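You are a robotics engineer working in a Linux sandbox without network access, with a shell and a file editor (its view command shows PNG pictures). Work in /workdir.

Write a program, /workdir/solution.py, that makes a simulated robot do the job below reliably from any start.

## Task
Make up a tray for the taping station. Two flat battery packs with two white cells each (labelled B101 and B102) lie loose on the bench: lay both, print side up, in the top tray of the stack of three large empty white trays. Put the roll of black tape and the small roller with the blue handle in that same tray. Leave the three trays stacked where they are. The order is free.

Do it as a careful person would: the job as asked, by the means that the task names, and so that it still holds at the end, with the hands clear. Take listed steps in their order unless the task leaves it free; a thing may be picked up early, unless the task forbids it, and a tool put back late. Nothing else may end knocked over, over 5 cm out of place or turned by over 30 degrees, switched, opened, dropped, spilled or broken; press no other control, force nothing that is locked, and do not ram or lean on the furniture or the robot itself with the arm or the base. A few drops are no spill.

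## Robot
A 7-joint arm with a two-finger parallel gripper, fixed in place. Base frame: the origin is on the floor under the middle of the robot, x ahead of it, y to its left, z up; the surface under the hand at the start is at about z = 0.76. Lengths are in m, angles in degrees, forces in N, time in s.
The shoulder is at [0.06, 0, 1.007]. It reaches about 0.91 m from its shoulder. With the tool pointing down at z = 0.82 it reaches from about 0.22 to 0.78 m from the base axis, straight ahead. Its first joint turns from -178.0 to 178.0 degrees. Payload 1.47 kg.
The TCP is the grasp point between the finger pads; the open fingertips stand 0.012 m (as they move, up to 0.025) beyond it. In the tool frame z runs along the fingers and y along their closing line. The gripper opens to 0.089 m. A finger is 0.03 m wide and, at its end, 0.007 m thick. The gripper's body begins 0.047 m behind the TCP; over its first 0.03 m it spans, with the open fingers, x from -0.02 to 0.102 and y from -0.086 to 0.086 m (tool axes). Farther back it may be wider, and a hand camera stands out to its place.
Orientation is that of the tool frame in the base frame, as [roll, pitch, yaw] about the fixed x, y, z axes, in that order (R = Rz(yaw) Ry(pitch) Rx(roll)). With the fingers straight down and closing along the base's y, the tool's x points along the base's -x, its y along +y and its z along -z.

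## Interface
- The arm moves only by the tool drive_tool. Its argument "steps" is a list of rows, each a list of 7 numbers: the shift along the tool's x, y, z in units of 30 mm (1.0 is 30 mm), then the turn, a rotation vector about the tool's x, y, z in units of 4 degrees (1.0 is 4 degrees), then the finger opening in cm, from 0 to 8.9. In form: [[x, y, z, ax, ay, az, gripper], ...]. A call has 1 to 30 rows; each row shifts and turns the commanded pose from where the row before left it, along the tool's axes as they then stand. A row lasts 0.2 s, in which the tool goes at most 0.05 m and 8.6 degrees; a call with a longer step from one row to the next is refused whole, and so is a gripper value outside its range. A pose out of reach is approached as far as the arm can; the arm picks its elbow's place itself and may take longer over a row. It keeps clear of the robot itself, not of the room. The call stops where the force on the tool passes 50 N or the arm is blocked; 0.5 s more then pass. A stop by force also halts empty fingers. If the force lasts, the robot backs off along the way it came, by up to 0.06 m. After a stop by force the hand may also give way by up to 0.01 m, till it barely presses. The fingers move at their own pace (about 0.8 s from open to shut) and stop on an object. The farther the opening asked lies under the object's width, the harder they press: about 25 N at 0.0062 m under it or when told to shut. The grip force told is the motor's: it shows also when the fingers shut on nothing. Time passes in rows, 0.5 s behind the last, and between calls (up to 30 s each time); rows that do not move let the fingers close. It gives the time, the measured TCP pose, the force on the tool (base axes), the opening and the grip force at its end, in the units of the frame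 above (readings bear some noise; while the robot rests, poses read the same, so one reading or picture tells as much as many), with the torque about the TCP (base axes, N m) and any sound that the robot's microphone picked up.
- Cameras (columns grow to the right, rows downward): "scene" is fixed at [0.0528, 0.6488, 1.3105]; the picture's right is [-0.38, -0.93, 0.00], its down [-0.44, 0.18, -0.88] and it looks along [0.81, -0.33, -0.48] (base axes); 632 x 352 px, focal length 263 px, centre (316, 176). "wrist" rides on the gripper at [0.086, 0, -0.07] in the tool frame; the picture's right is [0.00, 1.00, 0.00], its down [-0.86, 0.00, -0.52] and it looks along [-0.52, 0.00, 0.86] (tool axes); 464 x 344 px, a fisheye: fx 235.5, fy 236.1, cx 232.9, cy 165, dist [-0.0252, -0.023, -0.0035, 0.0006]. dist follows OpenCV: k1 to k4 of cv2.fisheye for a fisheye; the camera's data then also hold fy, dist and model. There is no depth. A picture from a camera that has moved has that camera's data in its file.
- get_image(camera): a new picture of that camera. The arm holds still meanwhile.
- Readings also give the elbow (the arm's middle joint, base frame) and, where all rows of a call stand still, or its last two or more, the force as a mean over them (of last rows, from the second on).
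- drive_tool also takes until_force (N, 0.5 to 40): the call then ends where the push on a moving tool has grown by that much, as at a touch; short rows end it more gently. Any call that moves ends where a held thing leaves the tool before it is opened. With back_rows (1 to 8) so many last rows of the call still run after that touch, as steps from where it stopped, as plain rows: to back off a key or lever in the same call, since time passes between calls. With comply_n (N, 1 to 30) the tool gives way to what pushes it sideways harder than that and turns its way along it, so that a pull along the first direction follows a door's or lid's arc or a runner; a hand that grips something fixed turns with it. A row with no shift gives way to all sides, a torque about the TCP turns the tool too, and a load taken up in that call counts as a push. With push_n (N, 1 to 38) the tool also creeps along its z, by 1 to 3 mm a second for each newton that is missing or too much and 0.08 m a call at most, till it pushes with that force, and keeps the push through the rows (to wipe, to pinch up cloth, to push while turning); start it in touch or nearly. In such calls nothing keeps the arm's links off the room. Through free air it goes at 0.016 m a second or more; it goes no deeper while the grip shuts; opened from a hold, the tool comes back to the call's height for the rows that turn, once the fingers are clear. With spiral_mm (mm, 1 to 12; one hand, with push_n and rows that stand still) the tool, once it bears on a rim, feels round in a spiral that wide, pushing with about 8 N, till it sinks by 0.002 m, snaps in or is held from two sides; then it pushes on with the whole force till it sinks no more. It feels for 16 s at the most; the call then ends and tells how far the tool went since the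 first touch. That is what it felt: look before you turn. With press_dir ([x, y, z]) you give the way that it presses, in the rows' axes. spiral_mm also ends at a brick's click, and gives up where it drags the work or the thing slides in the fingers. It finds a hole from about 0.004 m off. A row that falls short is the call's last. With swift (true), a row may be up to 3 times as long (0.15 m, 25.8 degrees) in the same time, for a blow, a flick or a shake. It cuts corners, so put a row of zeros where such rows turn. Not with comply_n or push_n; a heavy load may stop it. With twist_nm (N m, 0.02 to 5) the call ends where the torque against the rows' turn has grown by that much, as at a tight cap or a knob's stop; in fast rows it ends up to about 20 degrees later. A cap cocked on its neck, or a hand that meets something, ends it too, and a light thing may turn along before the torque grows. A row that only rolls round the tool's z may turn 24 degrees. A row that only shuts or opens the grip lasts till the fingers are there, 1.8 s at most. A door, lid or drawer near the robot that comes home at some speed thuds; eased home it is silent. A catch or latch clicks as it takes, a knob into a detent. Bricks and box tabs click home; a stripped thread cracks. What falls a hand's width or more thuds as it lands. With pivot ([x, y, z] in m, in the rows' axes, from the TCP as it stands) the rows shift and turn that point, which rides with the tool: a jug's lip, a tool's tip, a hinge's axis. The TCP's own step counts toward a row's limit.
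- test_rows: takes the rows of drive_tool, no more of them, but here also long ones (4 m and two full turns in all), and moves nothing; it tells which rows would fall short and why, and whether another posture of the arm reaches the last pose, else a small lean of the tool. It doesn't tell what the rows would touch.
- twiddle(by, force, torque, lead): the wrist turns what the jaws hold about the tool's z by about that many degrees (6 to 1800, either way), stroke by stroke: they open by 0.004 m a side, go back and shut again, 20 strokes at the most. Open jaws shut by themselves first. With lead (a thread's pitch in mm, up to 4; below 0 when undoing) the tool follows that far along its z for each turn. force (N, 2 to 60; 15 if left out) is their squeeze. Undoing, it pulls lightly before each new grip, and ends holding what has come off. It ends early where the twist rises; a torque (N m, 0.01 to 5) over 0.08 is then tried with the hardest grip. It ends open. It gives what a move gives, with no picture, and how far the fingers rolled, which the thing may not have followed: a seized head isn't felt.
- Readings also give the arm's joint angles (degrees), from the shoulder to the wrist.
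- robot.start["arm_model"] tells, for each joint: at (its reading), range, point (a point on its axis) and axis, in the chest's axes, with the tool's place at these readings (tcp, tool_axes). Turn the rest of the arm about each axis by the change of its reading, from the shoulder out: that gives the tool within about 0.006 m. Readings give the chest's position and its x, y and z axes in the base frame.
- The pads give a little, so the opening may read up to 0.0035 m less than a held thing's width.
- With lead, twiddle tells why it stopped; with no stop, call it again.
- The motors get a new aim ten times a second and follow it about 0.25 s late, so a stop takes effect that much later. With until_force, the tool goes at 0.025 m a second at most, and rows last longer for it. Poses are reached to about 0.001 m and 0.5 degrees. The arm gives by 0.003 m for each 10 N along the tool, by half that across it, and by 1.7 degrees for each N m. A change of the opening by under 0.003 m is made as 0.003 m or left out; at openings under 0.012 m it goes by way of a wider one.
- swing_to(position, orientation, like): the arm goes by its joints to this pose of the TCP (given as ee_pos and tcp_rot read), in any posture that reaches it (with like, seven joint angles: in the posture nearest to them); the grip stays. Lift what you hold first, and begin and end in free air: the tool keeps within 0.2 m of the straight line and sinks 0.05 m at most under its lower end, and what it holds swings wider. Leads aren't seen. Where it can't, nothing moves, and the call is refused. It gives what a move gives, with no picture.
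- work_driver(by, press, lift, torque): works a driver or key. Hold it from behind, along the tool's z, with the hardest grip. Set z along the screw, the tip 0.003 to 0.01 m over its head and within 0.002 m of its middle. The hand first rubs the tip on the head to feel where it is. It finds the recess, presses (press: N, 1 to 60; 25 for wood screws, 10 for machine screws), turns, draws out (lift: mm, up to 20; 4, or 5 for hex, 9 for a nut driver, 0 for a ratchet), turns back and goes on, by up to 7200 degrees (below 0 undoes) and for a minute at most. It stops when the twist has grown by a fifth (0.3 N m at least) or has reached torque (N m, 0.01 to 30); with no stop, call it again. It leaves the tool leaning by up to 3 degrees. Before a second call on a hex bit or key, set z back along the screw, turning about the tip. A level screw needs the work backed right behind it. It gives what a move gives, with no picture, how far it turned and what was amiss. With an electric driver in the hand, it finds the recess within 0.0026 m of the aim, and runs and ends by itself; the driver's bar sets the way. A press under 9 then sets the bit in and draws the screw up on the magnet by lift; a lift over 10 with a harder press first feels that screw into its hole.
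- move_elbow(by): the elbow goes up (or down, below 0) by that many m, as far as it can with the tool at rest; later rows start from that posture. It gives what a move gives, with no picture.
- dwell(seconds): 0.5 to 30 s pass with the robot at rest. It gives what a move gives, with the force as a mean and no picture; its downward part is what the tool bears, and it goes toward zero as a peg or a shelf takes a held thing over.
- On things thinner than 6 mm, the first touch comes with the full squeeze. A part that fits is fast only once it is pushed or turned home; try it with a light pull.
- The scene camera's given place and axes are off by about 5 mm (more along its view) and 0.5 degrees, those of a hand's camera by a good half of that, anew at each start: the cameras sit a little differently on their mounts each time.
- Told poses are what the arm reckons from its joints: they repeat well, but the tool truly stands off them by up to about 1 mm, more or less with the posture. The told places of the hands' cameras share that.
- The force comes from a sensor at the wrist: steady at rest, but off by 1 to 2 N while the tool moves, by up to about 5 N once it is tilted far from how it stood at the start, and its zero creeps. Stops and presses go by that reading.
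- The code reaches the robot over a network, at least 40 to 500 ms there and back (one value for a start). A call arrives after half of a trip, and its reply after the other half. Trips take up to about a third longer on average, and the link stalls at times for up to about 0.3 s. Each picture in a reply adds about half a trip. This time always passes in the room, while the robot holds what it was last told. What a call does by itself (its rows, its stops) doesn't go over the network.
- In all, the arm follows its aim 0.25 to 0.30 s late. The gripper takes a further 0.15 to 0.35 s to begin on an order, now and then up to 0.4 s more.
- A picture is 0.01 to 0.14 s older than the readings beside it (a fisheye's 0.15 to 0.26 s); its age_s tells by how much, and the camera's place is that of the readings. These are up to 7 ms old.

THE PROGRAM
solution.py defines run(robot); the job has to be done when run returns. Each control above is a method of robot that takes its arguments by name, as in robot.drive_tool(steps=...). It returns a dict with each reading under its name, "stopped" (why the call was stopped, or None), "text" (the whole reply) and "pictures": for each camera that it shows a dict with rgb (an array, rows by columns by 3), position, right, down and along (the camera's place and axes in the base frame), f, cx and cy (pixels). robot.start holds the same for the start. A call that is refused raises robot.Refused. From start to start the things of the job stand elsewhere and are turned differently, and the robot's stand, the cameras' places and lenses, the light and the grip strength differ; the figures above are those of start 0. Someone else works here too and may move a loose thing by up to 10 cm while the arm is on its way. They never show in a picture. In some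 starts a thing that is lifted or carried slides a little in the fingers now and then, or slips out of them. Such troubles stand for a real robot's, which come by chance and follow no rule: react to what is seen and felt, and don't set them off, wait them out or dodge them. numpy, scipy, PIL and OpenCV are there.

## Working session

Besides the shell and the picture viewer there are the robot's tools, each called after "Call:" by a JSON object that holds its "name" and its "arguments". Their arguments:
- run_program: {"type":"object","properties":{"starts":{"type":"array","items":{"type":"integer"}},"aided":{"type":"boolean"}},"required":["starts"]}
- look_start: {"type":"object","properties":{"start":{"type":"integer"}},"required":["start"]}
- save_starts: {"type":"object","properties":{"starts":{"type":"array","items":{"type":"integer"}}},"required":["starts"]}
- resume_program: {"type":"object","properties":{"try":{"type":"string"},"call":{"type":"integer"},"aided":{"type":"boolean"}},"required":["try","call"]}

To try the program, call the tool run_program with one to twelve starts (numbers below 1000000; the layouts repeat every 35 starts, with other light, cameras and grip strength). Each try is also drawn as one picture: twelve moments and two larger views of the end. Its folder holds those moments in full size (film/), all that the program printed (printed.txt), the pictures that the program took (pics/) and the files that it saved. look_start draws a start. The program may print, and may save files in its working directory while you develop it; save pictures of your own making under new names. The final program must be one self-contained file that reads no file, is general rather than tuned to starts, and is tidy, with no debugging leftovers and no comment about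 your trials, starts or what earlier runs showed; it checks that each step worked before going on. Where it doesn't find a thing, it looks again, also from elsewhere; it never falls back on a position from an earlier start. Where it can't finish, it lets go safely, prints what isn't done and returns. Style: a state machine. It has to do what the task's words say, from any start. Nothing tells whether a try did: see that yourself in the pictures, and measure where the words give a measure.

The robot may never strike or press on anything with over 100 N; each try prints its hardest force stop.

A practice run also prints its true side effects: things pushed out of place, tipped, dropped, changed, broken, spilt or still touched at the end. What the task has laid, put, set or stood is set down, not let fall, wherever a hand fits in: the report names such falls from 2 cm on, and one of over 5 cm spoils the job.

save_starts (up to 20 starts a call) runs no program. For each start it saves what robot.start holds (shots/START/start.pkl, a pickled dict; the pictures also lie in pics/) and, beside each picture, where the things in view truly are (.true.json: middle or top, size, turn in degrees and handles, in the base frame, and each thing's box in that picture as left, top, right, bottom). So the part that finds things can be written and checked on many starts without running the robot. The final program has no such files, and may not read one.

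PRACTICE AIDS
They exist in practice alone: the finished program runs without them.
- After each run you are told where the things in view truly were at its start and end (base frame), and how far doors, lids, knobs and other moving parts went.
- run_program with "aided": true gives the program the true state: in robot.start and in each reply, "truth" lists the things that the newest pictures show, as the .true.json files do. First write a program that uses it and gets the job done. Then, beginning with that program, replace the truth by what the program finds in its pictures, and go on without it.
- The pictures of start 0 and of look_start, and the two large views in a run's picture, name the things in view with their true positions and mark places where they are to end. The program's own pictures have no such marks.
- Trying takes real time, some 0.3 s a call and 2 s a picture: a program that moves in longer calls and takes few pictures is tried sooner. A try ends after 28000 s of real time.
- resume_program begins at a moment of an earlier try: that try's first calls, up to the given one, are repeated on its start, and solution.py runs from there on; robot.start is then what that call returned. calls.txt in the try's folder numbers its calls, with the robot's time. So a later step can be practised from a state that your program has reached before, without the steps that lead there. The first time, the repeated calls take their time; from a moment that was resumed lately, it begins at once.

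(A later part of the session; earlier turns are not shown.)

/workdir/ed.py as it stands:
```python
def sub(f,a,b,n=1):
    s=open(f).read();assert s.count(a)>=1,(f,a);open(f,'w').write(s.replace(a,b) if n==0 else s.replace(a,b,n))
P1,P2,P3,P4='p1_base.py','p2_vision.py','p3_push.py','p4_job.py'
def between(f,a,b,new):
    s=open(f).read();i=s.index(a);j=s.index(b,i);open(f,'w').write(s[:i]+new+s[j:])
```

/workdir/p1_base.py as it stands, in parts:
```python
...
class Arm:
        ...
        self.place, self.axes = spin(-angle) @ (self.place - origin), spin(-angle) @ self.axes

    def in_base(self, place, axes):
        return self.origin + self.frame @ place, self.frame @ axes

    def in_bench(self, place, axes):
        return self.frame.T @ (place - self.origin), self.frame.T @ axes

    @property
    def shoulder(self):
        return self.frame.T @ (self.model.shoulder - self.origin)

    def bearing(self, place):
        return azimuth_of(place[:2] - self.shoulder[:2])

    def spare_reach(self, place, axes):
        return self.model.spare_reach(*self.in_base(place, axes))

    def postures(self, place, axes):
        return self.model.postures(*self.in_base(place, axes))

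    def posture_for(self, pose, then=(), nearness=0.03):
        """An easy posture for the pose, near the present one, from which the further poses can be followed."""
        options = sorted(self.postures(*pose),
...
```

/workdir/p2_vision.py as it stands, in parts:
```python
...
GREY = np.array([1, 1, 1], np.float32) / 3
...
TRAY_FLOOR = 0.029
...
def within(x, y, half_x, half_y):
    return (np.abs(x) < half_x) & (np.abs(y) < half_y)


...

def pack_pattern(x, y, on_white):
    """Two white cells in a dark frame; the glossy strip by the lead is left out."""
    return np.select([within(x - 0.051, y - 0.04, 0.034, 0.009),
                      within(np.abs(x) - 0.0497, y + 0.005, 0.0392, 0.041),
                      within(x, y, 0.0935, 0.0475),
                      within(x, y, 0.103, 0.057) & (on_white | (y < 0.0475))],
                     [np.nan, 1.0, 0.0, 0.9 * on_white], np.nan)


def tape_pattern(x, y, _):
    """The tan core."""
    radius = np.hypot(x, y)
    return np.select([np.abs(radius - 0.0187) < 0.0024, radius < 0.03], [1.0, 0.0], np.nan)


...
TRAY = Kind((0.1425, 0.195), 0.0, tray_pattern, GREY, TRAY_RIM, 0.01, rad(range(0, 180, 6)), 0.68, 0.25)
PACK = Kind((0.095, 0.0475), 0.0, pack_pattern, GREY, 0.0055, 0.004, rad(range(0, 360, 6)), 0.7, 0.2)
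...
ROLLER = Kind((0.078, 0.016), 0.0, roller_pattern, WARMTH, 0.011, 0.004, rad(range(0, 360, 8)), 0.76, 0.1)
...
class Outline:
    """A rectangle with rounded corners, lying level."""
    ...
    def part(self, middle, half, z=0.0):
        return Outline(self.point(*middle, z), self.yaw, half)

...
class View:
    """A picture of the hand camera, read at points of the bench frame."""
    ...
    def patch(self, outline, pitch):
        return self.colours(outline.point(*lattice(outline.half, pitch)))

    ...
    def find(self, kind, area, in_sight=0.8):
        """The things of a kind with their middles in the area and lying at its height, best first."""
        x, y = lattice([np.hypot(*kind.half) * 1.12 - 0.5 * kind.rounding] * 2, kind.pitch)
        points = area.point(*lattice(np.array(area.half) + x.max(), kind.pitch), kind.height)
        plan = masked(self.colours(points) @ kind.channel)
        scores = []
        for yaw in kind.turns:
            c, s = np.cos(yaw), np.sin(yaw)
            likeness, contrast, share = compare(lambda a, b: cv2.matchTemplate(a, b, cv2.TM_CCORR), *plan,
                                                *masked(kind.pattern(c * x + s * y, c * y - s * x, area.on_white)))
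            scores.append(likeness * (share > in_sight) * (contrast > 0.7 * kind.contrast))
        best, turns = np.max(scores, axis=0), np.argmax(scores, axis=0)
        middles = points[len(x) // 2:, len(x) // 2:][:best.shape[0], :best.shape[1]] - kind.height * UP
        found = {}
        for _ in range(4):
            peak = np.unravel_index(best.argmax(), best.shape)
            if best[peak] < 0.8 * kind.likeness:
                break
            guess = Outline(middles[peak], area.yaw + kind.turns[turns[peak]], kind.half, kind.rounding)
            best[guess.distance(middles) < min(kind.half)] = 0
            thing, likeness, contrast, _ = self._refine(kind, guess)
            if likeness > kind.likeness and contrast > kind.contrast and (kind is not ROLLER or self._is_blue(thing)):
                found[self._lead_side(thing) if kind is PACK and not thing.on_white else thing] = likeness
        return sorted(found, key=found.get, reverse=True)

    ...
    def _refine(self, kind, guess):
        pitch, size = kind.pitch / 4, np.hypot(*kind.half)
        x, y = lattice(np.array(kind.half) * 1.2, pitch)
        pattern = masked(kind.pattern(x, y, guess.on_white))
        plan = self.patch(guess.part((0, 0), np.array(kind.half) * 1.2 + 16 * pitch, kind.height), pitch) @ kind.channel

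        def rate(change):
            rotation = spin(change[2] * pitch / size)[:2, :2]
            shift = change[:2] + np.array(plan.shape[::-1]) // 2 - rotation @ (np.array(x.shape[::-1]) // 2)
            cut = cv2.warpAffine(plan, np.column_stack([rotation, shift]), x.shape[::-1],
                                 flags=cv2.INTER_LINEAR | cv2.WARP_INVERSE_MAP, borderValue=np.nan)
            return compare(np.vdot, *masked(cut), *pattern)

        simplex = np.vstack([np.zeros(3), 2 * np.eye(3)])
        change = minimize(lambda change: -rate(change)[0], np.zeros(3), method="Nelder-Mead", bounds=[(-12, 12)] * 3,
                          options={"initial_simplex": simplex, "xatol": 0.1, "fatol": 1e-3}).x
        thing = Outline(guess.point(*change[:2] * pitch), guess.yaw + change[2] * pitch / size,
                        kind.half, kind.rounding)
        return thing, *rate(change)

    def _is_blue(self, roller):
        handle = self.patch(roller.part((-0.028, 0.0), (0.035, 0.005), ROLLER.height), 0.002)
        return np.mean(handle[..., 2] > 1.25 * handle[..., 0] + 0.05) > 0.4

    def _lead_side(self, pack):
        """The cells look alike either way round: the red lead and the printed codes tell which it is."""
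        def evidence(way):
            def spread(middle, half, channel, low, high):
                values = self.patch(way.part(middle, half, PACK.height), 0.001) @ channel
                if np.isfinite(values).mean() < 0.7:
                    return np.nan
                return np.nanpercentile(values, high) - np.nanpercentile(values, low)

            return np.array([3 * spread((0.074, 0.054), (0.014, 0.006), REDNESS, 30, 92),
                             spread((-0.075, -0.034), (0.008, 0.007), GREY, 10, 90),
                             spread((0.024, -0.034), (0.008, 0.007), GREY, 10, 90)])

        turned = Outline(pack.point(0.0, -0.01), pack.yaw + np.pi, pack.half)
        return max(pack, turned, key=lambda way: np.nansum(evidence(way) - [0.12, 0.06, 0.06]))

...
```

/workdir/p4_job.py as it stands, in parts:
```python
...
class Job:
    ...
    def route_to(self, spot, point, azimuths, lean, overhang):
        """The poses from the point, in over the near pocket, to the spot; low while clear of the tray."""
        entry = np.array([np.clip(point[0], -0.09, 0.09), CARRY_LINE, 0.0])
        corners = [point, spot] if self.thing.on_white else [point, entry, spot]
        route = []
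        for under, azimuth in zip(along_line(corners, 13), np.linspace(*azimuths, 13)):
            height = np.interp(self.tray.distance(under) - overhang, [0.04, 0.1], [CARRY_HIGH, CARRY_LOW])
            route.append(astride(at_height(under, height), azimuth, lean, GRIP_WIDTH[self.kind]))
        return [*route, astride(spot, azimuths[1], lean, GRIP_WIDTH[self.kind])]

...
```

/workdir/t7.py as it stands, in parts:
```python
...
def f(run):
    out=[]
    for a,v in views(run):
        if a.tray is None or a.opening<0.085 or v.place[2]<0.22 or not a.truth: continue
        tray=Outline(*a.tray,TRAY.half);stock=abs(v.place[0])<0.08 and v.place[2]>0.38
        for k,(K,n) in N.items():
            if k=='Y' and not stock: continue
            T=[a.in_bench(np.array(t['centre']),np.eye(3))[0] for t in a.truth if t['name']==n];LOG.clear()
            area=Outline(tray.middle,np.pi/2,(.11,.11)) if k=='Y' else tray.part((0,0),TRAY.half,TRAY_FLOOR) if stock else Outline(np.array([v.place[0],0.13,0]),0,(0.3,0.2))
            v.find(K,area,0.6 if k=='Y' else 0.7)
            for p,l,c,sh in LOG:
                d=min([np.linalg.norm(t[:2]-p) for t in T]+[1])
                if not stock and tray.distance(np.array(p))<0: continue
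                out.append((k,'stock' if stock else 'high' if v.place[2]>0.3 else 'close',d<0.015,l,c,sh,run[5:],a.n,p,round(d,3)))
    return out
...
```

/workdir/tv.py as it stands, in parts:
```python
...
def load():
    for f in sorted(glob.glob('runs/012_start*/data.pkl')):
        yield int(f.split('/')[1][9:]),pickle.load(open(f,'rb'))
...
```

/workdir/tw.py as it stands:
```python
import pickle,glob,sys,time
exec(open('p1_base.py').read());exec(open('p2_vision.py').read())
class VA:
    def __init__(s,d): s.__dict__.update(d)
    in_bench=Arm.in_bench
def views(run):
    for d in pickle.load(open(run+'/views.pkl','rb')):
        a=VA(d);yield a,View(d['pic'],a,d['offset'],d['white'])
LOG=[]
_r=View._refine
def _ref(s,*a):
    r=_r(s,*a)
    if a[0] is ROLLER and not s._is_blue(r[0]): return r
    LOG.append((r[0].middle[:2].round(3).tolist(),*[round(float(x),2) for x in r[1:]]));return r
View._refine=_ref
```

Call:
{"name": "run_program", "arguments": {"starts": [0,1,8,25,29,19], "aided": true}}

```text
start 0: the program ran to its end; ended at 1139 s after 563 calls; force stops 0; side effects: pack was dropped, not set down; pack was dropped, not set down; insulating tape was let fall 5 cm into its place; tape roller was let fall 4 cm into its place; picture: runs/022_start0/film.png
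truly, at the start (base frame, m): plain battery pack middle [0.548, 0.344, 0.763], turned 2.0 degrees; large tray middle [0.665, -0.095, 0.794], turned -90.0 degrees; plain battery pack middle [0.581, -0.543, 0.763], turned -103.0 degrees; insulating tape middle [0.597, 0.192, 0.769], turned -17.0 degrees; tape roller middle [0.603, -0.391, 0.769], turned -12.0 degrees; large battery tray middle [0.665, -0.095, 0.781], turned -90.0 degrees; large battery tray middle [0.665, -0.095, 0.768], turned -90.0 degrees
truly, at the end (base frame, m): plain battery pack middle [0.526, 0.073, 0.796], turned 102.0 degrees; large tray middle [0.665, -0.095, 0.794], turned -90.0 degrees; plain battery pack middle [0.563, -0.074, 0.792], turned 92.0 degrees; insulating tape middle [0.589, 0.078, 0.778], turned -15.0 degrees; tape roller middle [0.583, -0.18, 0.801], turned 4.0 degrees; roller wheel middle [0.647, -0.176, 0.801], turned to -10.2 degrees (shut 0.0, open 360.0); laid tape strip middle [0.522, -0.023, 0.795], turned 92.0 degrees; large battery tray middle [0.665, -0.095, 0.781], turned -90.0 degrees; large battery tray middle [0.665, -0.095, 0.768], turned -90.0 degrees; tape strip middle [0.682, -0.272, 0.761], turned -89.0 degrees; laid tape strip middle [0.477, 0.115, 0.785], turned 102.0 degrees; tape strip middle [0.7, -0.271, 0.761], turned -89.0 degrees; tape strip middle [0.718, -0.271, 0.761], turned -89.0 degrees; tape strip middle [0.736, -0.27, 0.761], turned -89.0 degrees; tape strip middle [0.754, -0.27, 0.761], turned -89.0 degrees; tape strip middle [0.772, -0.269, 0.761], turned -89.0 degrees
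truly, parts that move: roller wheel turns from 0 (shut) to 360 (open) degrees: -0 at the start, -10.2 to 0.1 on the way, -10.2 at the end; lead of pack b one zero one turns from 0 (shut) to 90 (open) degrees: -0.9 at the start, -3.1 to -0.9 on the way, -1.2 at the end; right margin of the tape sheet turns from 0 (shut) to 90 (open) degrees: -0 at the start, -0 to -0 on the way, -0 at the end; left margin of the tape sheet turns from 0 (shut) to 90 (open) degrees: -0 at the start, -0 to -0 on the way, -0 at the end; probe clamp lever turns from -3 (shut) to 80 (open) degrees: 80 at the start, 80 to 80 on the way, 80 at the end; tester mode dial turns from 0 (shut) to 90 (open) degrees: 0 at the start, 0 to 0 on the way, 0 at the end; lead of pack b one zero two turns from 0 (shut) to 90 (open) degrees: -0.9 at the start, -5.7 to -0.9 on the way, -5.7 at the end; lead of pack b one zero seven turns from 0 (shut) to 90 (open) degrees: -0.4 at the start, -0.4 to -0.4 on the way, -0.4 at the end
SET_DOWN: forced
LAY_DOWN: forced
SET_DOWN: forced
SET_DOWN: forced
PICK_UP: the roll of tape is no longer where it was seen
PICK_UP: the roll of tape is no longer where it was seen
PICK_UP: the roll of tape is no longer where it was seen
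PICK_UP: the roll of tape is no longer where it was seen
PICK_UP: the roll of tape is no longer where it was seen
PICK_UP: the roll of tape is no longer where it was seen
PICK_UP: the roll of tape is no longer where it was seen
PICK_UP: the roll of tape is no longer where it was seen
PICK_UP: the roll of tape is no longer where it was seen
PICK_UP: the roll of tape is no longer where it was seen
LAY_DOWN: forced
NUDGE: the battery pack is no longer where it was seen
NUDGE: the battery pack is no longer where it was seen
NUDGE: the battery pack is no longer where it was seen
NUDGE: the battery pack is no longer where it was seen
NUDGE: the battery pack is no longer where it was seen
NUDGE: the battery pack is no longer where it was seen
NUDGE: the battery pack is no longer where it was seen
NUDGE: the battery pack is no longer where it was seen
NUDGE: the battery pack is no longer where it was seen
NUDGE: the battery pack is no longer where it was seen
NUDGE: the battery pack is no longer where it was seen
NUDGE: the battery pack is no longer where it was seen
NUDGE: the battery pack is no longer where it was seen
NUDGE: the battery pack is no longer where it was seen
NUDGE: the battery pack is no longer where it was seen
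NUDGE: the battery pack is no longer where it was seen
NUDGE: the battery pack is no longer where it was seen
NUDGE: the battery pack is no longer where it was seen
NUDGE: the battery pack is no longer where it was seen
NUDGE: the battery pack is no longer where it was seen
NUDGE: the battery pack is no longer where it was seen
NUDGE: the battery pack is no longer where it was seen
Not done: a roll of tape is not in the tray; a battery pack is not in the tray; a battery pack is not in the tray.

start 1: the program ran to its end; ended at 886 s after 518 calls; force stops 0; side effects: tape roller was let fall 4 cm into its place; picture: runs/022_start1/film.png
truly, at the start (base frame, m): plain battery pack middle [0.638, 0.33, 0.763], turned -49.0 degrees; large tray middle [0.765, -0.095, 0.794], turned -90.0 degrees; plain battery pack middle [0.58, -0.538, 0.763], turned 54.0 degrees; insulating tape middle [0.545, 0.121, 0.769], turned 127.0 degrees; tape roller middle [0.643, -0.344, 0.769], turned 164.0 degrees; laid tape strip middle [0.702, 0.316, 0.766], turned -49.0 degrees
truly, at the end (base frame, m): plain battery pack middle [0.614, 0.146, 0.779], turned 101.0 degrees; large tray middle [0.765, -0.095, 0.794], turned -90.0 degrees; plain battery pack middle [0.828, -0.065, 0.792], turned 87.0 degrees; insulating tape middle [0.906, -0.169, 0.798], turned 70.0 degrees; tape roller middle [0.669, -0.203, 0.802], turned -176.0 degrees; roller wheel middle [0.605, -0.21, 0.806], turned to 20.2 degrees (shut 0.0, open 360.0); large battery tray middle [0.765, -0.095, 0.781], turned -90.0 degrees; lead of pack b one zero one middle [0.771, 0.012, 0.799], turned to 28.9 degrees (shut 0.0, open 90.0); laid tape strip middle [0.791, -0.011, 0.795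], turned 87.0 degrees; large battery tray middle [0.765, -0.095, 0.768], turned -90.0 degrees; tape strip middle [0.782, -0.272, 0.761], turned -89.0 degrees; tape strip middle [0.8, -0.271, 0.761], turned -89.0 degrees; tape strip middle [0.818, -0.271, 0.761], turned -89.0 degrees; tape strip middle [0.836, -0.27, 0.761], turned -89.0 degrees; tape strip middle [0.854, -0.27, 0.761], turned -89.0 degrees; tape strip middle [0.872, -0.269, 0.761], turned -89.0 degrees
truly, parts that move: roller wheel turns from 0 (shut) to 360 (open) degrees: 0 at the start, 0 to 21.2 on the way, 20.2 at the end; lead of pack b one zero one turns from 0 (shut) to 90 (open) degrees: -0.9 at the start, -5 to 32.5 on the way, 28.9 at the end; right margin of the tape sheet turns from 0 (shut) to 90 (open) degrees: -0 at the start, -0 to -0 on the way, -0 at the end; left margin of the tape sheet turns from 0 (shut) to 90 (open) degrees: -0 at the start, -0 to -0 on the way, -0 at the end; probe clamp lever turns from -3 (shut) to 80 (open) degrees: 80 at the start, 80 to 80 on the way, 80 at the end; tester power switch turns from 0 (shut) to 90 (open) degrees: 0 at the start, 0 to 0 on the way, 0 at the end; lead of pack b one zero two turns from 0 (shut) to 90 (open) degrees: -0.9 at the start, -5.5 to -0.9 on the way, -5 at the end; lead of pack b one zero seven turns from 0 (shut) to 90 (open) degrees: -0.4 at the start, -0.4 to -0.4 on the way, -0.4 at the end
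SET_DOWN: it slipped out of the fingers
SET_DOWN: forced
LAY_DOWN: forced
SET_DOWN: forced
SET_DOWN: forced
LAY_DOWN: forced
PUSH: the battery pack is no longer where it was seen
PUSH: the battery pack is no longer where it was seen
PUSH: the battery pack is no longer where it was seen
PUSH: the battery pack is no longer where it was seen
PUSH: the battery pack is no longer where it was seen
PUSH: the battery pack is no longer where it was seen
PUSH: the battery pack is no longer where it was seen
PUSH: the battery pack is no longer where it was seen
PUSH: the battery pack is no longer where it was seen
PUSH: the battery pack is no longer where it was seen
PUSH: the battery pack is no longer where it was seen
PUSH: the battery pack is no longer where it was seen
PUSH: the battery pack is no longer where it was seen
PUSH: the battery pack is no longer where it was seen
PUSH: the battery pack is no longer where it was seen
PUSH: the battery pack is no longer where it was seen
PUSH: the battery pack is no longer where it was seen
PUSH: the battery pack is no longer where it was seen
PUSH: the battery pack is no longer where it was seen
PUSH: the battery pack is no longer where it was seen
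Not done: a battery pack is not in the tray.

start 8: the program ran to its end; ended at 732 s after 461 calls; force stops 0; side effects: pack was dropped, not set down; pack was dropped, not set down; picture: runs/022_start8/film.png
truly, at the start (base frame, m): plain battery pack middle [0.611, 0.358, 0.763], turned 89.0 degrees; large tray middle [0.715, -0.095, 0.794], turned -90.0 degrees; plain battery pack middle [0.563, -0.555, 0.763], turned 91.0 degrees; insulating tape middle [0.647, 0.1, 0.769], turned 20.0 degrees; tape roller middle [0.637, -0.351, 0.769], turned -113.0 degrees; large battery tray middle [0.715, -0.095, 0.781], turned -90.0 degrees; large battery tray middle [0.715, -0.095, 0.768], turned -90.0 degrees; tape strip middle [0.732, -0.272, 0.761], turned -89.0 degrees; tape strip middle [0.75, -0.271, 0.761], turned -89.0 degrees
truly, at the end (base frame, m): plain battery pack middle [0.584, 0.075, 0.795], turned 101.0 degrees; large tray middle [0.715, -0.095, 0.794], turned -90.0 degrees; plain battery pack middle [0.589, -0.072, 0.792], turned 87.0 degrees; insulating tape middle [0.752, -0.14, 0.798], turned 4.0 degrees; tape roller middle [0.809, -0.208, 0.798], turned 176.0 degrees; laid tape strip middle [0.552, -0.018, 0.795], turned 87.0 degrees; large battery tray middle [0.715, -0.095, 0.781], turned -90.0 degrees; roller wheel middle [0.744, -0.203, 0.801], turned to 85.1 degrees (shut 0.0, open 360.0); large battery tray middle [0.715, -0.095, 0.768], turned -90.0 degrees; tape strip middle [0.732, -0.272, 0.761], turned -89.0 degrees; laid tape strip middle [0.536, 0.118, 0.784], turned 101.0 degrees; tape strip middle [0.75, -0.271, 0.761], turned -89.0 degrees; tape strip middle [0.768, -0.271, 0.761], turned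 -89.0 degrees; tape strip middle [0.786, -0.27, 0.761], turned -89.0 degrees; tape strip middle [0.804, -0.27, 0.761], turned -89.0 degrees; tape strip middle [0.822, -0.269, 0.761], turned -89.0 degrees
truly, parts that move: roller wheel turns from 0 (shut) to 360 (open) degrees: -0 at the start, -0 to 85.1 on the way, 85.1 at the end; right margin of the tape sheet turns from 0 (shut) to 90 (open) degrees: -0 at the start, -0 to -0 on the way, -0 at the end; lead of pack b one zero one turns from 0 (shut) to 90 (open) degrees: -0.9 at the start, -1.7 to 48.6 on the way, 48.6 at the end; left margin of the tape sheet turns from 0 (shut) to 90 (open) degrees: -0.1 at the start, -0.1 to -0 on the way, -0 at the end; probe clamp lever turns from -3 (shut) to 80 (open) degrees: 80 at the start, 80 to 80 on the way, 80 at the end; lead of pack b one zero two turns from 0 (shut) to 90 (open) degrees: -0.9 at the start, -6 to -0.9 on the way, -6 at the end; lead of pack b one zero seven turns from 0 (shut) to 90 (open) degrees: -0.4 at the start, -0.4 to -0.4 on the way, -0.4 at the end; left margin of the part-used tape sheet turns from 0 (shut) to 90 (open) degrees: -0 at the start, -0 to -0 on the way, -0 at the end
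SET_DOWN: forced
SET_DOWN: forced
LAY_DOWN: forced
SET_DOWN: forced
SET_DOWN: forced
LAY_DOWN: forced
NUDGE: the battery pack is no longer where it was seen
NUDGE: the battery pack is no longer where it was seen
NUDGE: the battery pack is no longer where it was seen
NUDGE: the battery pack is no longer where it was seen
NUDGE: the battery pack is no longer where it was seen
NUDGE: the battery pack is no longer where it was seen
NUDGE: the battery pack is no longer where it was seen
NUDGE: the battery pack is no longer where it was seen
NUDGE: the battery pack is no longer where it was seen
NUDGE: the battery pack is no longer where it was seen
NUDGE: the battery pack is no longer where it was seen
NUDGE: the battery pack is no longer where it was seen
LOOK_CLOSE: the battery pack is not in sight
LOOK_CLOSE: the battery pack is not in sight
LOOK_CLOSE: the battery pack is not in sight
NUDGE: the battery pack is no longer where it was seen
NUDGE: the battery pack is no longer where it was seen
NUDGE: the battery pack is no longer where it was seen
NUDGE: the battery pack is no longer where it was seen
NUDGE: the battery pack is no longer where it was seen
NUDGE: the battery pack is no longer where it was seen
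NUDGE: the battery pack is no longer where it was seen
Not done: a battery pack is not in the tray; a battery pack is not in the tray.

start 25: the program ran to its end; ended at 454 s after 269 calls; force stops 0; side effects: pack was dropped, not set down; pack was dropped, not set down; insulating tape was let fall 5 cm into its place; tape roller was let fall 4 cm into its place; picture: runs/022_start25/film.png
truly, at the start (base frame, m): plain battery pack middle [0.402, 0.545, 0.763], turned -56.0 degrees; large tray middle [0.515, 0.105, 0.794], turned -90.0 degrees; plain battery pack middle [0.383, -0.478, 0.763], turned 23.0 degrees; insulating tape middle [0.45, 0.343, 0.769], turned -2.0 degrees; tape roller middle [0.458, -0.302, 0.769], turned 59.0 degrees; large battery tray middle [0.515, 0.105, 0.781], turned -90.0 degrees; large battery tray middle [0.515, 0.105, 0.768], turned -90.0 degrees; tape strip middle [0.532, -0.072, 0.761], turned -89.0 degrees; tape strip middle [0.55, -0.071, 0.761], turned -89.0 degrees; tape strip middle [0.568, -0.071, 0.761], turned -89.0 degrees; tape strip middle [0.586, -0.07, 0.761], turned -89.0 degrees; tape strip middle [0.604, -0.07, 0.761], turned -89.0 degrees; tape strip middle [0.622, -0.069, 0.761], turned -89.0 degrees; tape strip middle [0.64, -0.069, 0.761], turned -89.0 degrees; tape strip middle [0.534, -0.142, 0.761], turned -89.0 degrees; tape sheet middle [0.605, -0.105, 0.76], turned -89.0 degrees
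truly, at the end (base frame, m): plain battery pack middle [0.443, 0.16, 0.8], turned 85.0 degrees; large tray middle [0.515, 0.105, 0.794], turned -90.0 degrees; plain battery pack middle [0.576, 0.13, 0.792], turned 86.0 degrees; insulating tape middle [0.434, 0.281, 0.791], turned 0.0 degrees; tape roller middle [0.426, -0.001, 0.798], turned 2.0 degrees; laid tape strip middle [0.409, 0.215, 0.807], turned 85.0 degrees; roller wheel middle [0.491, 0.001, 0.801], turned to 7.2 degrees (shut 0.0, open 360.0); lead of pack b one zero two middle [0.388, 0.239, 0.805], turned to -1.2 degrees (shut 0.0, open 90.0); large battery tray middle [0.515, 0.105, 0.781], turned -90.0 degrees; lead of pack b one zero one middle [0.521, 0.208, 0.799], turned to 28.9 degrees (shut 0.0, open 90.0); laid tape strip middle [0.54, 0.185, 0.795], turned 86.0 degrees; large battery tray middle [0.515, 0.105, 0.768], turned -90.0 degrees; tape strip middle [0.532, -0.072, 0.761], turned -89.0 degrees; tape strip middle [0.55, -0.071, 0.761], turned -89.0 degrees; tape strip middle [0.568, -0.071, 0.761], turned -89.0 degrees; tape strip middle [0.586, -0.07, 0.761], turned -89.0 degrees
truly, parts that move: roller wheel turns from 0 (shut) to 360 (open) degrees: 0 at the start, -13.6 to 10.2 on the way, 7.2 at the end; lead of pack b one zero one turns from 0 (shut) to 90 (open) degrees: -0.9 at the start, -3.5 to 28.9 on the way, 28.9 at the end; right margin of the tape sheet turns from 0 (shut) to 90 (open) degrees: -0 at the start, -0 to -0 on the way, -0 at the end; probe clamp lever turns from -3 (shut) to 80 (open) degrees: 80 at the start, 80 to 80 on the way, 80 at the end; lead of pack b one zero two turns from 0 (shut) to 90 (open) degrees: -0.9 at the start, -3.3 to -0.9 on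 the way, -1.2 at the end; left margin of the tape sheet turns from 0 (shut) to 90 (open) degrees: -0 at the start, -0 to -0 on the way, -0 at the end; lead of pack b one zero seven turns from 0 (shut) to 90 (open) degrees: -0.4 at the start, -0.4 to -0.4 on the way, -0.4 at the end; left margin of the part-used tape sheet turns from 0 (shut) to 90 (open) degrees: -0 at the start, -0 to -0 on the way, -0 at the end
SET_DOWN: forced
LAY_DOWN: forced
SET_DOWN: forced
PICK_UP: the fingers did not get the roller
LAY_DOWN: forced
PICK_UP: the fingers did not get the roller
Not done: a roll of tape is not in the tray; a battery pack is not in the tray.

start 29: the program ran to its end; ended at 545 s after 266 calls; force stops 0; side effects: pack was dropped, not set down; pack was dropped, not set down; tape roller was let fall 3 cm into its place; picture: runs/022_start29/film.png
truly, at the start (base frame, m): plain battery pack middle [0.049, 0.627, 0.763], turned 143.0 degrees; large tray middle [0.431, 0.368, 0.794], turned -45.0 degrees; plain battery pack middle [0.54, 0.092, 0.763], turned 51.0 degrees; insulating tape middle [0.128, 0.397, 0.769], turned -65.0 degrees; tape roller middle [0.739, 0.045, 0.769], turned 147.0 degrees; laid tape strip middle [0.542, 0.157, 0.766], turned 51.0 degrees; roller wheel middle [0.684, 0.08, 0.772], turned to -0.0 degrees (shut 0.0, open 360.0); lead of pack b one zero one middle [0.538, 0.189, 0.762], turned to -0.9 degrees (shut 0.0, open 90.0); tape strip middle [0.619, 0.207, 0.761], turned -43.0 degrees; tape strip middle [0.632, 0.22, 0.761], turned -43.0 degrees; tape strip middle [0.568, 0.255, 0.761], turned -43.0 degrees; tape strip middle [0.644, 0.233, 0.761], turned -43.0 degrees; tape strip middle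 [0.581, 0.268, 0.761], turned -43.0 degrees; tape strip middle [0.657, 0.246, 0.761], turned -43.0 degrees; tape strip middle [0.593, 0.281, 0.761], turned -43.0 degrees; tape strip middle [0.669, 0.259, 0.761], turned -43.0 degrees
truly, at the end (base frame, m): plain battery pack middle [0.304, 0.38, 0.802], turned 122.0 degrees; large tray middle [0.431, 0.368, 0.794], turned -45.0 degrees; plain battery pack middle [0.461, 0.43, 0.792], turned 135.0 degrees; insulating tape middle [0.59, 0.415, 0.798], turned -138.0 degrees; tape roller middle [0.433, 0.229, 0.802], turned -126.0 degrees; roller wheel middle [0.398, 0.174, 0.806], turned to 62.2 degrees (shut 0.0, open 360.0); lead of pack b one zero one middle [0.366, 0.44, 0.799], turned to 28.9 degrees (shut 0.0, open 90.0); large battery tray middle [0.431, 0.368, 0.781], turned -45.0 degrees; laid tape strip middle [0.397, 0.439, 0.795], turned 135.0 degrees; laid tape strip middle [0.243, 0.403, 0.812], turned 122.0 degrees; large battery tray middle [0.431, 0.368, 0.768], turned -45.0 degrees; lead of pack b one zero two middle [0.211, 0.41, 0.81], turned to -6.2 degrees (shut 0.0, open 90.0); tape strip middle [0.568, 0.255, 0.761], turned -43.0 degrees; tape strip middle [0.581, 0.268, 0.761], turned -43.0 degrees; tape strip middle [0.593, 0.281, 0.761], turned -43.0 degrees; tape strip middle [0.605, 0.294, 0.761], turned -43.0 degrees
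truly, parts that move: roller wheel turns from 0 (shut) to 360 (open) degrees: -0 at the start, -0.5 to 62.2 on the way, 62.2 at the end; lead of pack b one zero one turns from 0 (shut) to 90 (open) degrees: -0.9 at the start, -2.6 to 28.9 on the way, 28.9 at the end; right margin of the tape sheet turns from 0 (shut) to 90 (open) degrees: -0 at the start, -0 to -0 on the way, -0 at the end; probe clamp lever turns from -3 (shut) to 80 (open) degrees: 80 at the start, 80 to 80 on the way, 80 at the end; lead of pack b one zero two turns from 0 (shut) to 90 (open) degrees: -0.9 at the start, -6.2 to -0.9 on the way, -6.2 at the end; lead of pack b one zero seven turns from 0 (shut) to 90 (open) degrees: -0.4 at the start, -0.4 to -0.4 on the way, -0.4 at the end; left margin of the part-used tape sheet turns from 0 (shut) to 90 (open) degrees: -0 at the start, -0 to -0 on the way, -0 at the end; emergency stop knob slides from 0 (shut) to 8 (open) mm: 0 at the start, 0 to 0 on the way, 0 at the end
SET_DOWN: forced
LAY_DOWN: forced
SET_DOWN: forced
SET_DOWN: forced
LAY_DOWN: forced
Not done: a battery pack is not in the tray.

start 19: the program ran to its end; ended at 649 s after 373 calls; force stops 0; side effects: pack was dropped, not set down; picture: runs/022_start19/film.png
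truly, at the start (base frame, m): plain battery pack middle [0.53, 0.16, 0.763], turned -90.0 degrees; large tray middle [0.715, -0.145, 0.794], turned -90.0 degrees; plain battery pack middle [0.548, -0.608, 0.763], turned 70.0 degrees; insulating tape middle [0.664, 0.153, 0.769], turned 72.0 degrees; tape roller middle [0.682, -0.571, 0.769], turned -99.0 degrees; laid tape strip middle [0.57, 0.108, 0.766], turned -90.0 degrees; lead of pack b one zero two middle [0.593, 0.086, 0.762], turned to -0.9 degrees (shut 0.0, open 90.0); large battery tray middle [0.715, -0.145, 0.781], turned -90.0 degrees; large battery tray middle [0.715, -0.145, 0.768], turned -90.0 degrees; carrier pad middle [0.842, 0.178, 0.771], turned -90.0 degrees; laptop base middle [0.842, 0.178, 0.788], turned -90.0 degrees
truly, at the end (base frame, m): plain battery pack middle [0.849, -0.121, 0.792], turned 90.0 degrees; large tray middle [0.714, -0.145, 0.794], turned -90.0 degrees; plain battery pack middle [0.586, -0.194, 0.799], turned 87.0 degrees; insulating tape middle [0.586, -0.221, 0.814], turned 34.0 degrees; tape roller middle [0.804, -0.247, 0.798], turned -1.0 degrees; laid tape strip middle [0.549, -0.141, 0.798], turned 87.0 degrees; lead of pack b one zero one middle [0.531, -0.117, 0.804], turned to 45.2 degrees (shut 0.0, open 90.0); large battery tray middle [0.715, -0.145, 0.781], turned -90.0 degrees; large battery tray middle [0.715, -0.145, 0.768], turned -90.0 degrees; lead of pack b one zero two middle [0.786, -0.047, 0.791], turned to -0.3 degrees (shut 0.0, open 90.0); laid tape strip middle [0.809, -0.069, 0.795], turned 90.0 degrees; tape strip middle [0.732, -0.322, 0.761], turned -89.0 degrees; roller wheel middle [0.869, -0.247, 0.801], turned to 103.5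 degrees (shut 0.0, open 360.0); tape strip middle [0.75, -0.321, 0.761], turned -89.0 degrees; tape strip middle [0.768, -0.321, 0.761], turned -89.0 degrees; tape strip middle [0.786, -0.32, 0.761], turned -89.0 degrees
truly, parts that move: lead of pack b one zero two turns from 0 (shut) to 90 (open) degrees: -0.9 at the start, -2.9 to -0.3 on the way, -0.3 at the end; lead of pack b one zero one turns from 0 (shut) to 90 (open) degrees: -0.9 at the start, -1.1 to 46.2 on the way, 45.2 at the end; roller wheel turns from 0 (shut) to 360 (open) degrees: 0 at the start, -11 to 131.7 on the way, 103.5 at the end; right margin of the tape sheet turns from 0 (shut) to 90 (open) degrees: -0 at the start, -0 to -0 on the way, -0 at the end; probe clamp lever turns from -3 (shut) to 80 (open) degrees: 80 at the start, 80 to 80 on the way, 80 at the end; tester mode dial turns from 0 (shut) to 90 (open) degrees: 0 at the start, 0 to 0 on the way, 0 at the end; tester start button slides from 0 (shut) to 4 (open) mm: -0 at the start, -0 to -0 on the way, -0 at the end; left margin of the tape sheet turns from 0 (shut) to 90 (open) degrees: -0 at the start, -0 to -0 on the way, -0 at the end
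SET_DOWN: forced
SET_DOWN: forced
LAY_DOWN: forced
SET_DOWN: forced
SET_DOWN: forced
LOOK_CLOSE: the battery pack is not in sight
LOOK_CLOSE: the battery pack is not in sight
LOOK_CLOSE: the battery pack is not in sight
LOOK_CLOSE: the battery pack is not in sight
LOOK_CLOSE: the battery pack is not in sight
LOOK_CLOSE: the battery pack is not in sight
LOOK_CLOSE: the battery pack is not in sight
LOOK_CLOSE: the battery pack is not in sight
LOOK_CLOSE: the battery pack is not in sight
LOOK_CLOSE: the battery pack is not in sight
LOOK_CLOSE: the battery pack is not in sight
LOOK_CLOSE: the battery pack is not in sight
Not done: a battery pack is not in the tray.
```

```bash
cd /workdir && cat > last.py <<'E'
from tw import *
ims=[]
for run in [r for g in sys.argv[1:] for r in sorted(glob.glob(g),key=lambda r:int(r.split('start')[1]))]:
    D=[d for d in pickle.load(open(run+'/views.pkl','rb')) if d['tray'] is not None and abs(d['place'][0])<0.05 and d['place'][2]>0.28]
    d=D[-1];v=View(d['pic'],VA(d),d['offset'],d['white'])
    m=np.nan_to_num(v.patch(Outline(np.array([0,0.24,0.03]),0,(0.33,0.25)),0.002))[::-1,:,::-1]
    m=np.ascontiguousarray(np.clip(m*225,0,255).astype('u1'));cv2.putText(m,run[5:],(2,12),0,0.45,(0,255,255));ims.append(m)
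while len(ims)%3: ims.append(ims[0]*0)
cv2.imwrite('v/a.png',np.vstack([np.hstack(ims[i:i+3]) for i in range(0,len(ims),3)]))
E
python3 last.py 'runs/022*'; for s in 25 29; do echo == $s; grep -E 'FORCED|NUDGE|true tray|SETB|seen \(-?[0-9],26' runs/022_start$s/log.txt | grep -v forced | sed -e 's/battery //g' -e 's/roll of //g' -e 's/true tray([^)]*)/true/' | cut -c1-150 | head -34; done
```

```text
== 25
[17 28s]   FORCED at [0.103, 0.1775, 0.0972] roller
[22 35s]   seen (-0,263,0d) roller(100,178,106d)
[22 35s]   true tape(-239,197,88d z9 t0) roller(100,179,107d z38 t0)
[77 141s]   FORCED at [-0.0235, 0.2691, 0.1393] pack
[82 148s]   seen (0,263,-0d) roller(103,173,106d)
[82 148s]   true pack(-28,285,-178d z39 t8) tape(-239,197,88d z9 t0) roller(103,175,107d z38 t0)
[84 150s]   true pack(-28,285,-178d z39 t8)
[84 150s] NUDGE
[93 170s]   seen (0,263,0d) roller(103,174,106d) pack(-25,324,176d)
[93 170s]   true pack(-27,325,176d z32 t0) tape(-239,197,88d z9 t0) roller(103,175,107d z38 t0)
[105 189s]   FORCED at [-0.1516, 0.1816, 0.0927] tape
[110 195s]   seen (-0,263,0d) pack(-25,324,176d)
[110 195s]   true pack(-27,325,176d z32 t0) tape(-176,182,90d z31 t90) roller(103,175,107d z38 t0)
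[119 210s]   SETBACK the fingers did not get the roller [2.0, -8.0, -2.0, 151.0, -0.0, 37.0, -16.0] [0.1065, 0.165, 0.0702]
[125 217s]   seen (0,263,0d) roller(104,174,105d) pack(-25,324,176d)
[125 217s]   true pack(-27,325,176d z32 t0) tape(-176,182,90d z31 t90) roller(105,176,106d z38 t0)
[198 359s]   FORCED at [-0.0819, 0.1808, 0.1591] pack
[202 365s]   seen (-1,260,0d) roller(103,172,105d) pack(-26,321,176d)
[226 398s]   seen (1,262,0d) roller(105,174,105d) pack(-25,324,176d)
[250 431s]   seen (-0,262,0d) pack(-25,324,176d)
[259 445s]   SETBACK the fingers did not get the roller [-1.0, -8.0, 1.0, 151.0, 0.0, 37.0, 4.0] [0.1077, 0.1657, 0.0702]
[265 453s]   seen (0,263,0d) roller(106,175,91d) pack(-25,324,176d)
== 29
[17 37s]   FORCED at [0.1152, 0.1773, 0.0972] roller
[22 45s]   seen (-1,260,-0d) roller(102,160,-78d)
[22 45s]   true pack(272,142,96d z3 t0) tape(-235,67,-20d z9 t0) roller(100,163,-81d z42 t90)
[98 221s]   FORCED at [-0.0238, 0.2912, 0.1433] pack
[103 230s]   seen (0,260,-0d) roller(102,160,-77d) pack(-27,326,179d)
[103 230s]   true pack(-27,325,180d z32 t0) tape(-235,67,-20d z9 t0) roller(100,163,-81d z42 t90)
[116 254s]   FORCED at [-0.1076, 0.1575, 0.0927] tape
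[121 261s]   seen (-1,261,-0d) roller(102,160,-78d) pack(-27,326,179d)
[121 261s]   true pack(-27,325,180d z32 t0) tape(-105,156,-30d z46 t15) roller(100,163,-81d z42 t90)
[128 276s]   FORCED at [0.0414, 0.356, 0.0927] tape
[133 284s]   seen (0,260,-0d) roller(102,160,-78d)
[133 284s]   true pack(-27,325,180d z32 t0) tape(42,356,-43d z44 t0) roller(100,163,-81d z42 t90)
[148 314s]   seen (-1,261,-0d) roller(102,160,-77d) pack(-23,327,179d)
[148 314s]   true pack(-22,325,180d z32 t0) tape(77,301,-41d z43 t9) roller(100,163,-81d z42 t90)
[163 345s]   seen (-0,260,-0d) roller(102,160,-77d) tape(78,406,1d) pack(-23,326,179d)
[163 345s]   true pack(-22,325,180d z32 t0) tape(80,406,-93d z38 t0) roller(100,163,-81d z42 t90)
[216 458s]   FORCED at [-0.1176, 0.156, 0.1539] pack
[220 465s]   seen (-0,260,0d) roller(102,160,-77d) tape(78,406,0d) pack(-23,326,179d)
[243 505s]   seen (0,261,0d) roller(102,160,-78d) tape(78,406,0d) pack(-23,327,179d)
[266 544s]   seen (-1,260,0d) roller(102,160,-78d) tape(78,407,0d) pack(-23,327,179d)
```

View /workdir/v/a.png

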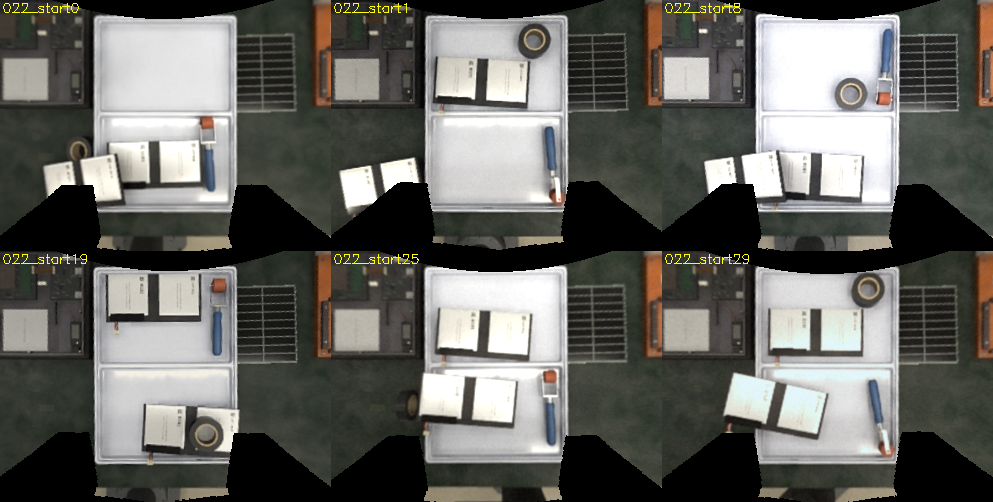

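```bash
cd /workdir && python3 - <<'E'
from ed import *
between(P2,'def pack_pattern','def tape_pattern','''def pack_pattern(x, y, on_bench):
    """Two white cells, a dark bar between them and a dark strip along them; on the bench, dark all round."""
    cells = within(np.abs(x) - 0.0497, y + 0.005, 0.0392, 0.041)
    glossy = within(x - 0.051, y - 0.04, 0.034, 0.009)
    used = within(x, y + 0.0048, 0.103, 0.0522) if on_bench else within(x, y - 0.002, 0.082, 0.044)
    return np.where(used & ~glossy, cells, np.nan)


''')
sub(P2,'area.on_white)','area.on_bench)');sub(P2,'guess.on_white)','guess.on_bench)')
sub(P2,'''    @property
    def on_white(self):
        return bool(self.middle[2] > TRAY_FLOOR - 0.002)
''','''    @property
    def on_bench(self):
        return self.middle[2] < 0.002

    @property
    def on_tray(self):
        return self.middle[2] > TRAY_FLOOR - 0.002
''')
sub(P2,'thing.on_white','thing.on_tray');sub(P4,'.on_white','.on_tray',0)
sub(P2,'(kind is not ROLLER or self._is_blue(thing))','self._is_whole(kind, thing)')
between(P2,'    def _is_blue','    def _lead_side','''    def _is_whole(self, kind, thing):
        """A pattern may match by one part alone: a roller also needs its handle, a pack its bar and cells."""
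        def patch(x, y, half):
            return self.patch(thing.part((x, y), half, kind.height), 0.002)

        if kind is ROLLER:
            handle = patch(-0.028, 0.0, (0.035, 0.005))
            return np.mean(handle[..., 2] > 1.25 * handle[..., 0] + 0.05) > 0.4
        if kind is PACK:
            left, bar, right = (patch(x, -0.005, (0.004, 0.034)) @ GREY for x in (-0.02, 0.0, 0.02))
            return np.mean(np.fmin(left, right) > bar + 0.25) > 0.55
        return True

''')
sub('tw.py','if a[0] is ROLLER and not s._is_blue(r[0])','if not s._is_whole(a[0],r[0])')
sub('t7.py',"tray.part((0,0),TRAY.half,TRAY_FLOOR)","tray.part((0,0),np.add(TRAY.half,(0.07,0)),TRAY_FLOOR)")
sub('t7.py',"0.6 if k=='Y' else 0.7","0.6 if stock else 0.7");sub('t7.py','d<0.015','d<0.022');sub('t7.py','round(d,3)','float(round(d,3))')
E
OMP_NUM_THREADS=1 python3 t7.py 'runs/021*' 'runs/022*' | cut -c1-260
```

```text
P stock 278 minc 0.5 true low [0.63, 0.63, 0.63, 0.63, 0.63, 0.63] ('022_start0', 442) 
     false high [0.88, 0.9, 0.94, 0.95, 0.96, 0.96] [(0.96, 0.66, 0.8, '021_start3', 98, [-0.022, 0.421], 0.028), (0.96, 0.7, 0.57, '022_start19', 145, [-0.107, 0.467], 0.369)]
P high 123 minc 0.47 true low [0.66, 0.7, 0.7, 0.7, 0.7, 0.7] ('022_start0', 318) 
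     false high [0.72, 0.72, 0.72, 0.72, 0.73, 0.73] [(0.73, 0.4, 0.71, '022_start19', 291, [-0.768, 0.153], 0.053), (0.73, 0.4, 0.71, '022_start19', 315, [-0.769, 0.153], 0.053)]
P close 271 minc 0.33 true low [0.58, 0.58, 0.58, 0.73, 0.73, 0.73] ('022_start8', 357) 
     false high [0.6, 0.61, 0.61, 0.64, 0.69, 0.76] [(0.69, 0.39, 0.84, '021_start33', 140, [-0.776, 0.128], 0.028), (0.76, 0.56, 0.6, '021_start2', 12, [0.441, 0.127], 0.023)]
T stock 106 minc 0.09 true low [0.58, 0.59, 0.6, 0.6, 0.62, 0.63] ('021_start11', 107) 
     false high [] []
T high 29 minc 0.08 true low [0.59, 0.7, 0.7, 0.71, 0.71, 0.71] ('022_start0', 318) 
     false high [] []
T close 53 minc 0.06 true low [0.45, 0.48, 0.49, 0.66, 0.66, 0.67] ('022_start0', 284) 
     false high [] []
R stock 170 minc 0.15 true low [0.77, 0.81, 0.82, 0.83, 0.83, 0.83] ('022_start8', 40) 
     false high [0.91, 0.91, 0.91, 0.91, 0.91, 0.91] [(0.91, 0.21, 0.74, '022_start8', 439, [0.118, 0.414], 0.059), (0.91, 0.23, 0.73, '022_start8', 58, [0.106, 0.415], 0.059)]
R high 21 minc 0.2 true low [0.84, 0.87, 0.91, 0.92, 0.92, 0.92] ('022_start8', 42) 
     false high [] []
R close 25 minc 0.17 true low [0.82, 0.88, 0.88, 0.88, 0.92, 0.92] ('022_start8', 44) 
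     false high [] []
Y stock 179 minc 0.45 true low [0.73, 0.73, 0.73, 0.74, 0.74, 0.74] ('022_start8', 197) 
     false high [0.58, 0.58, 0.59, 0.61, 0.7, 0.7] [(0.7, 0.38, 0.64, '022_start19', 252, [0.05, 0.204], 0.075), (0.7, 0.4, 0.64, '022_start19', 363, [0.05, 0.204], 0.075)]
```

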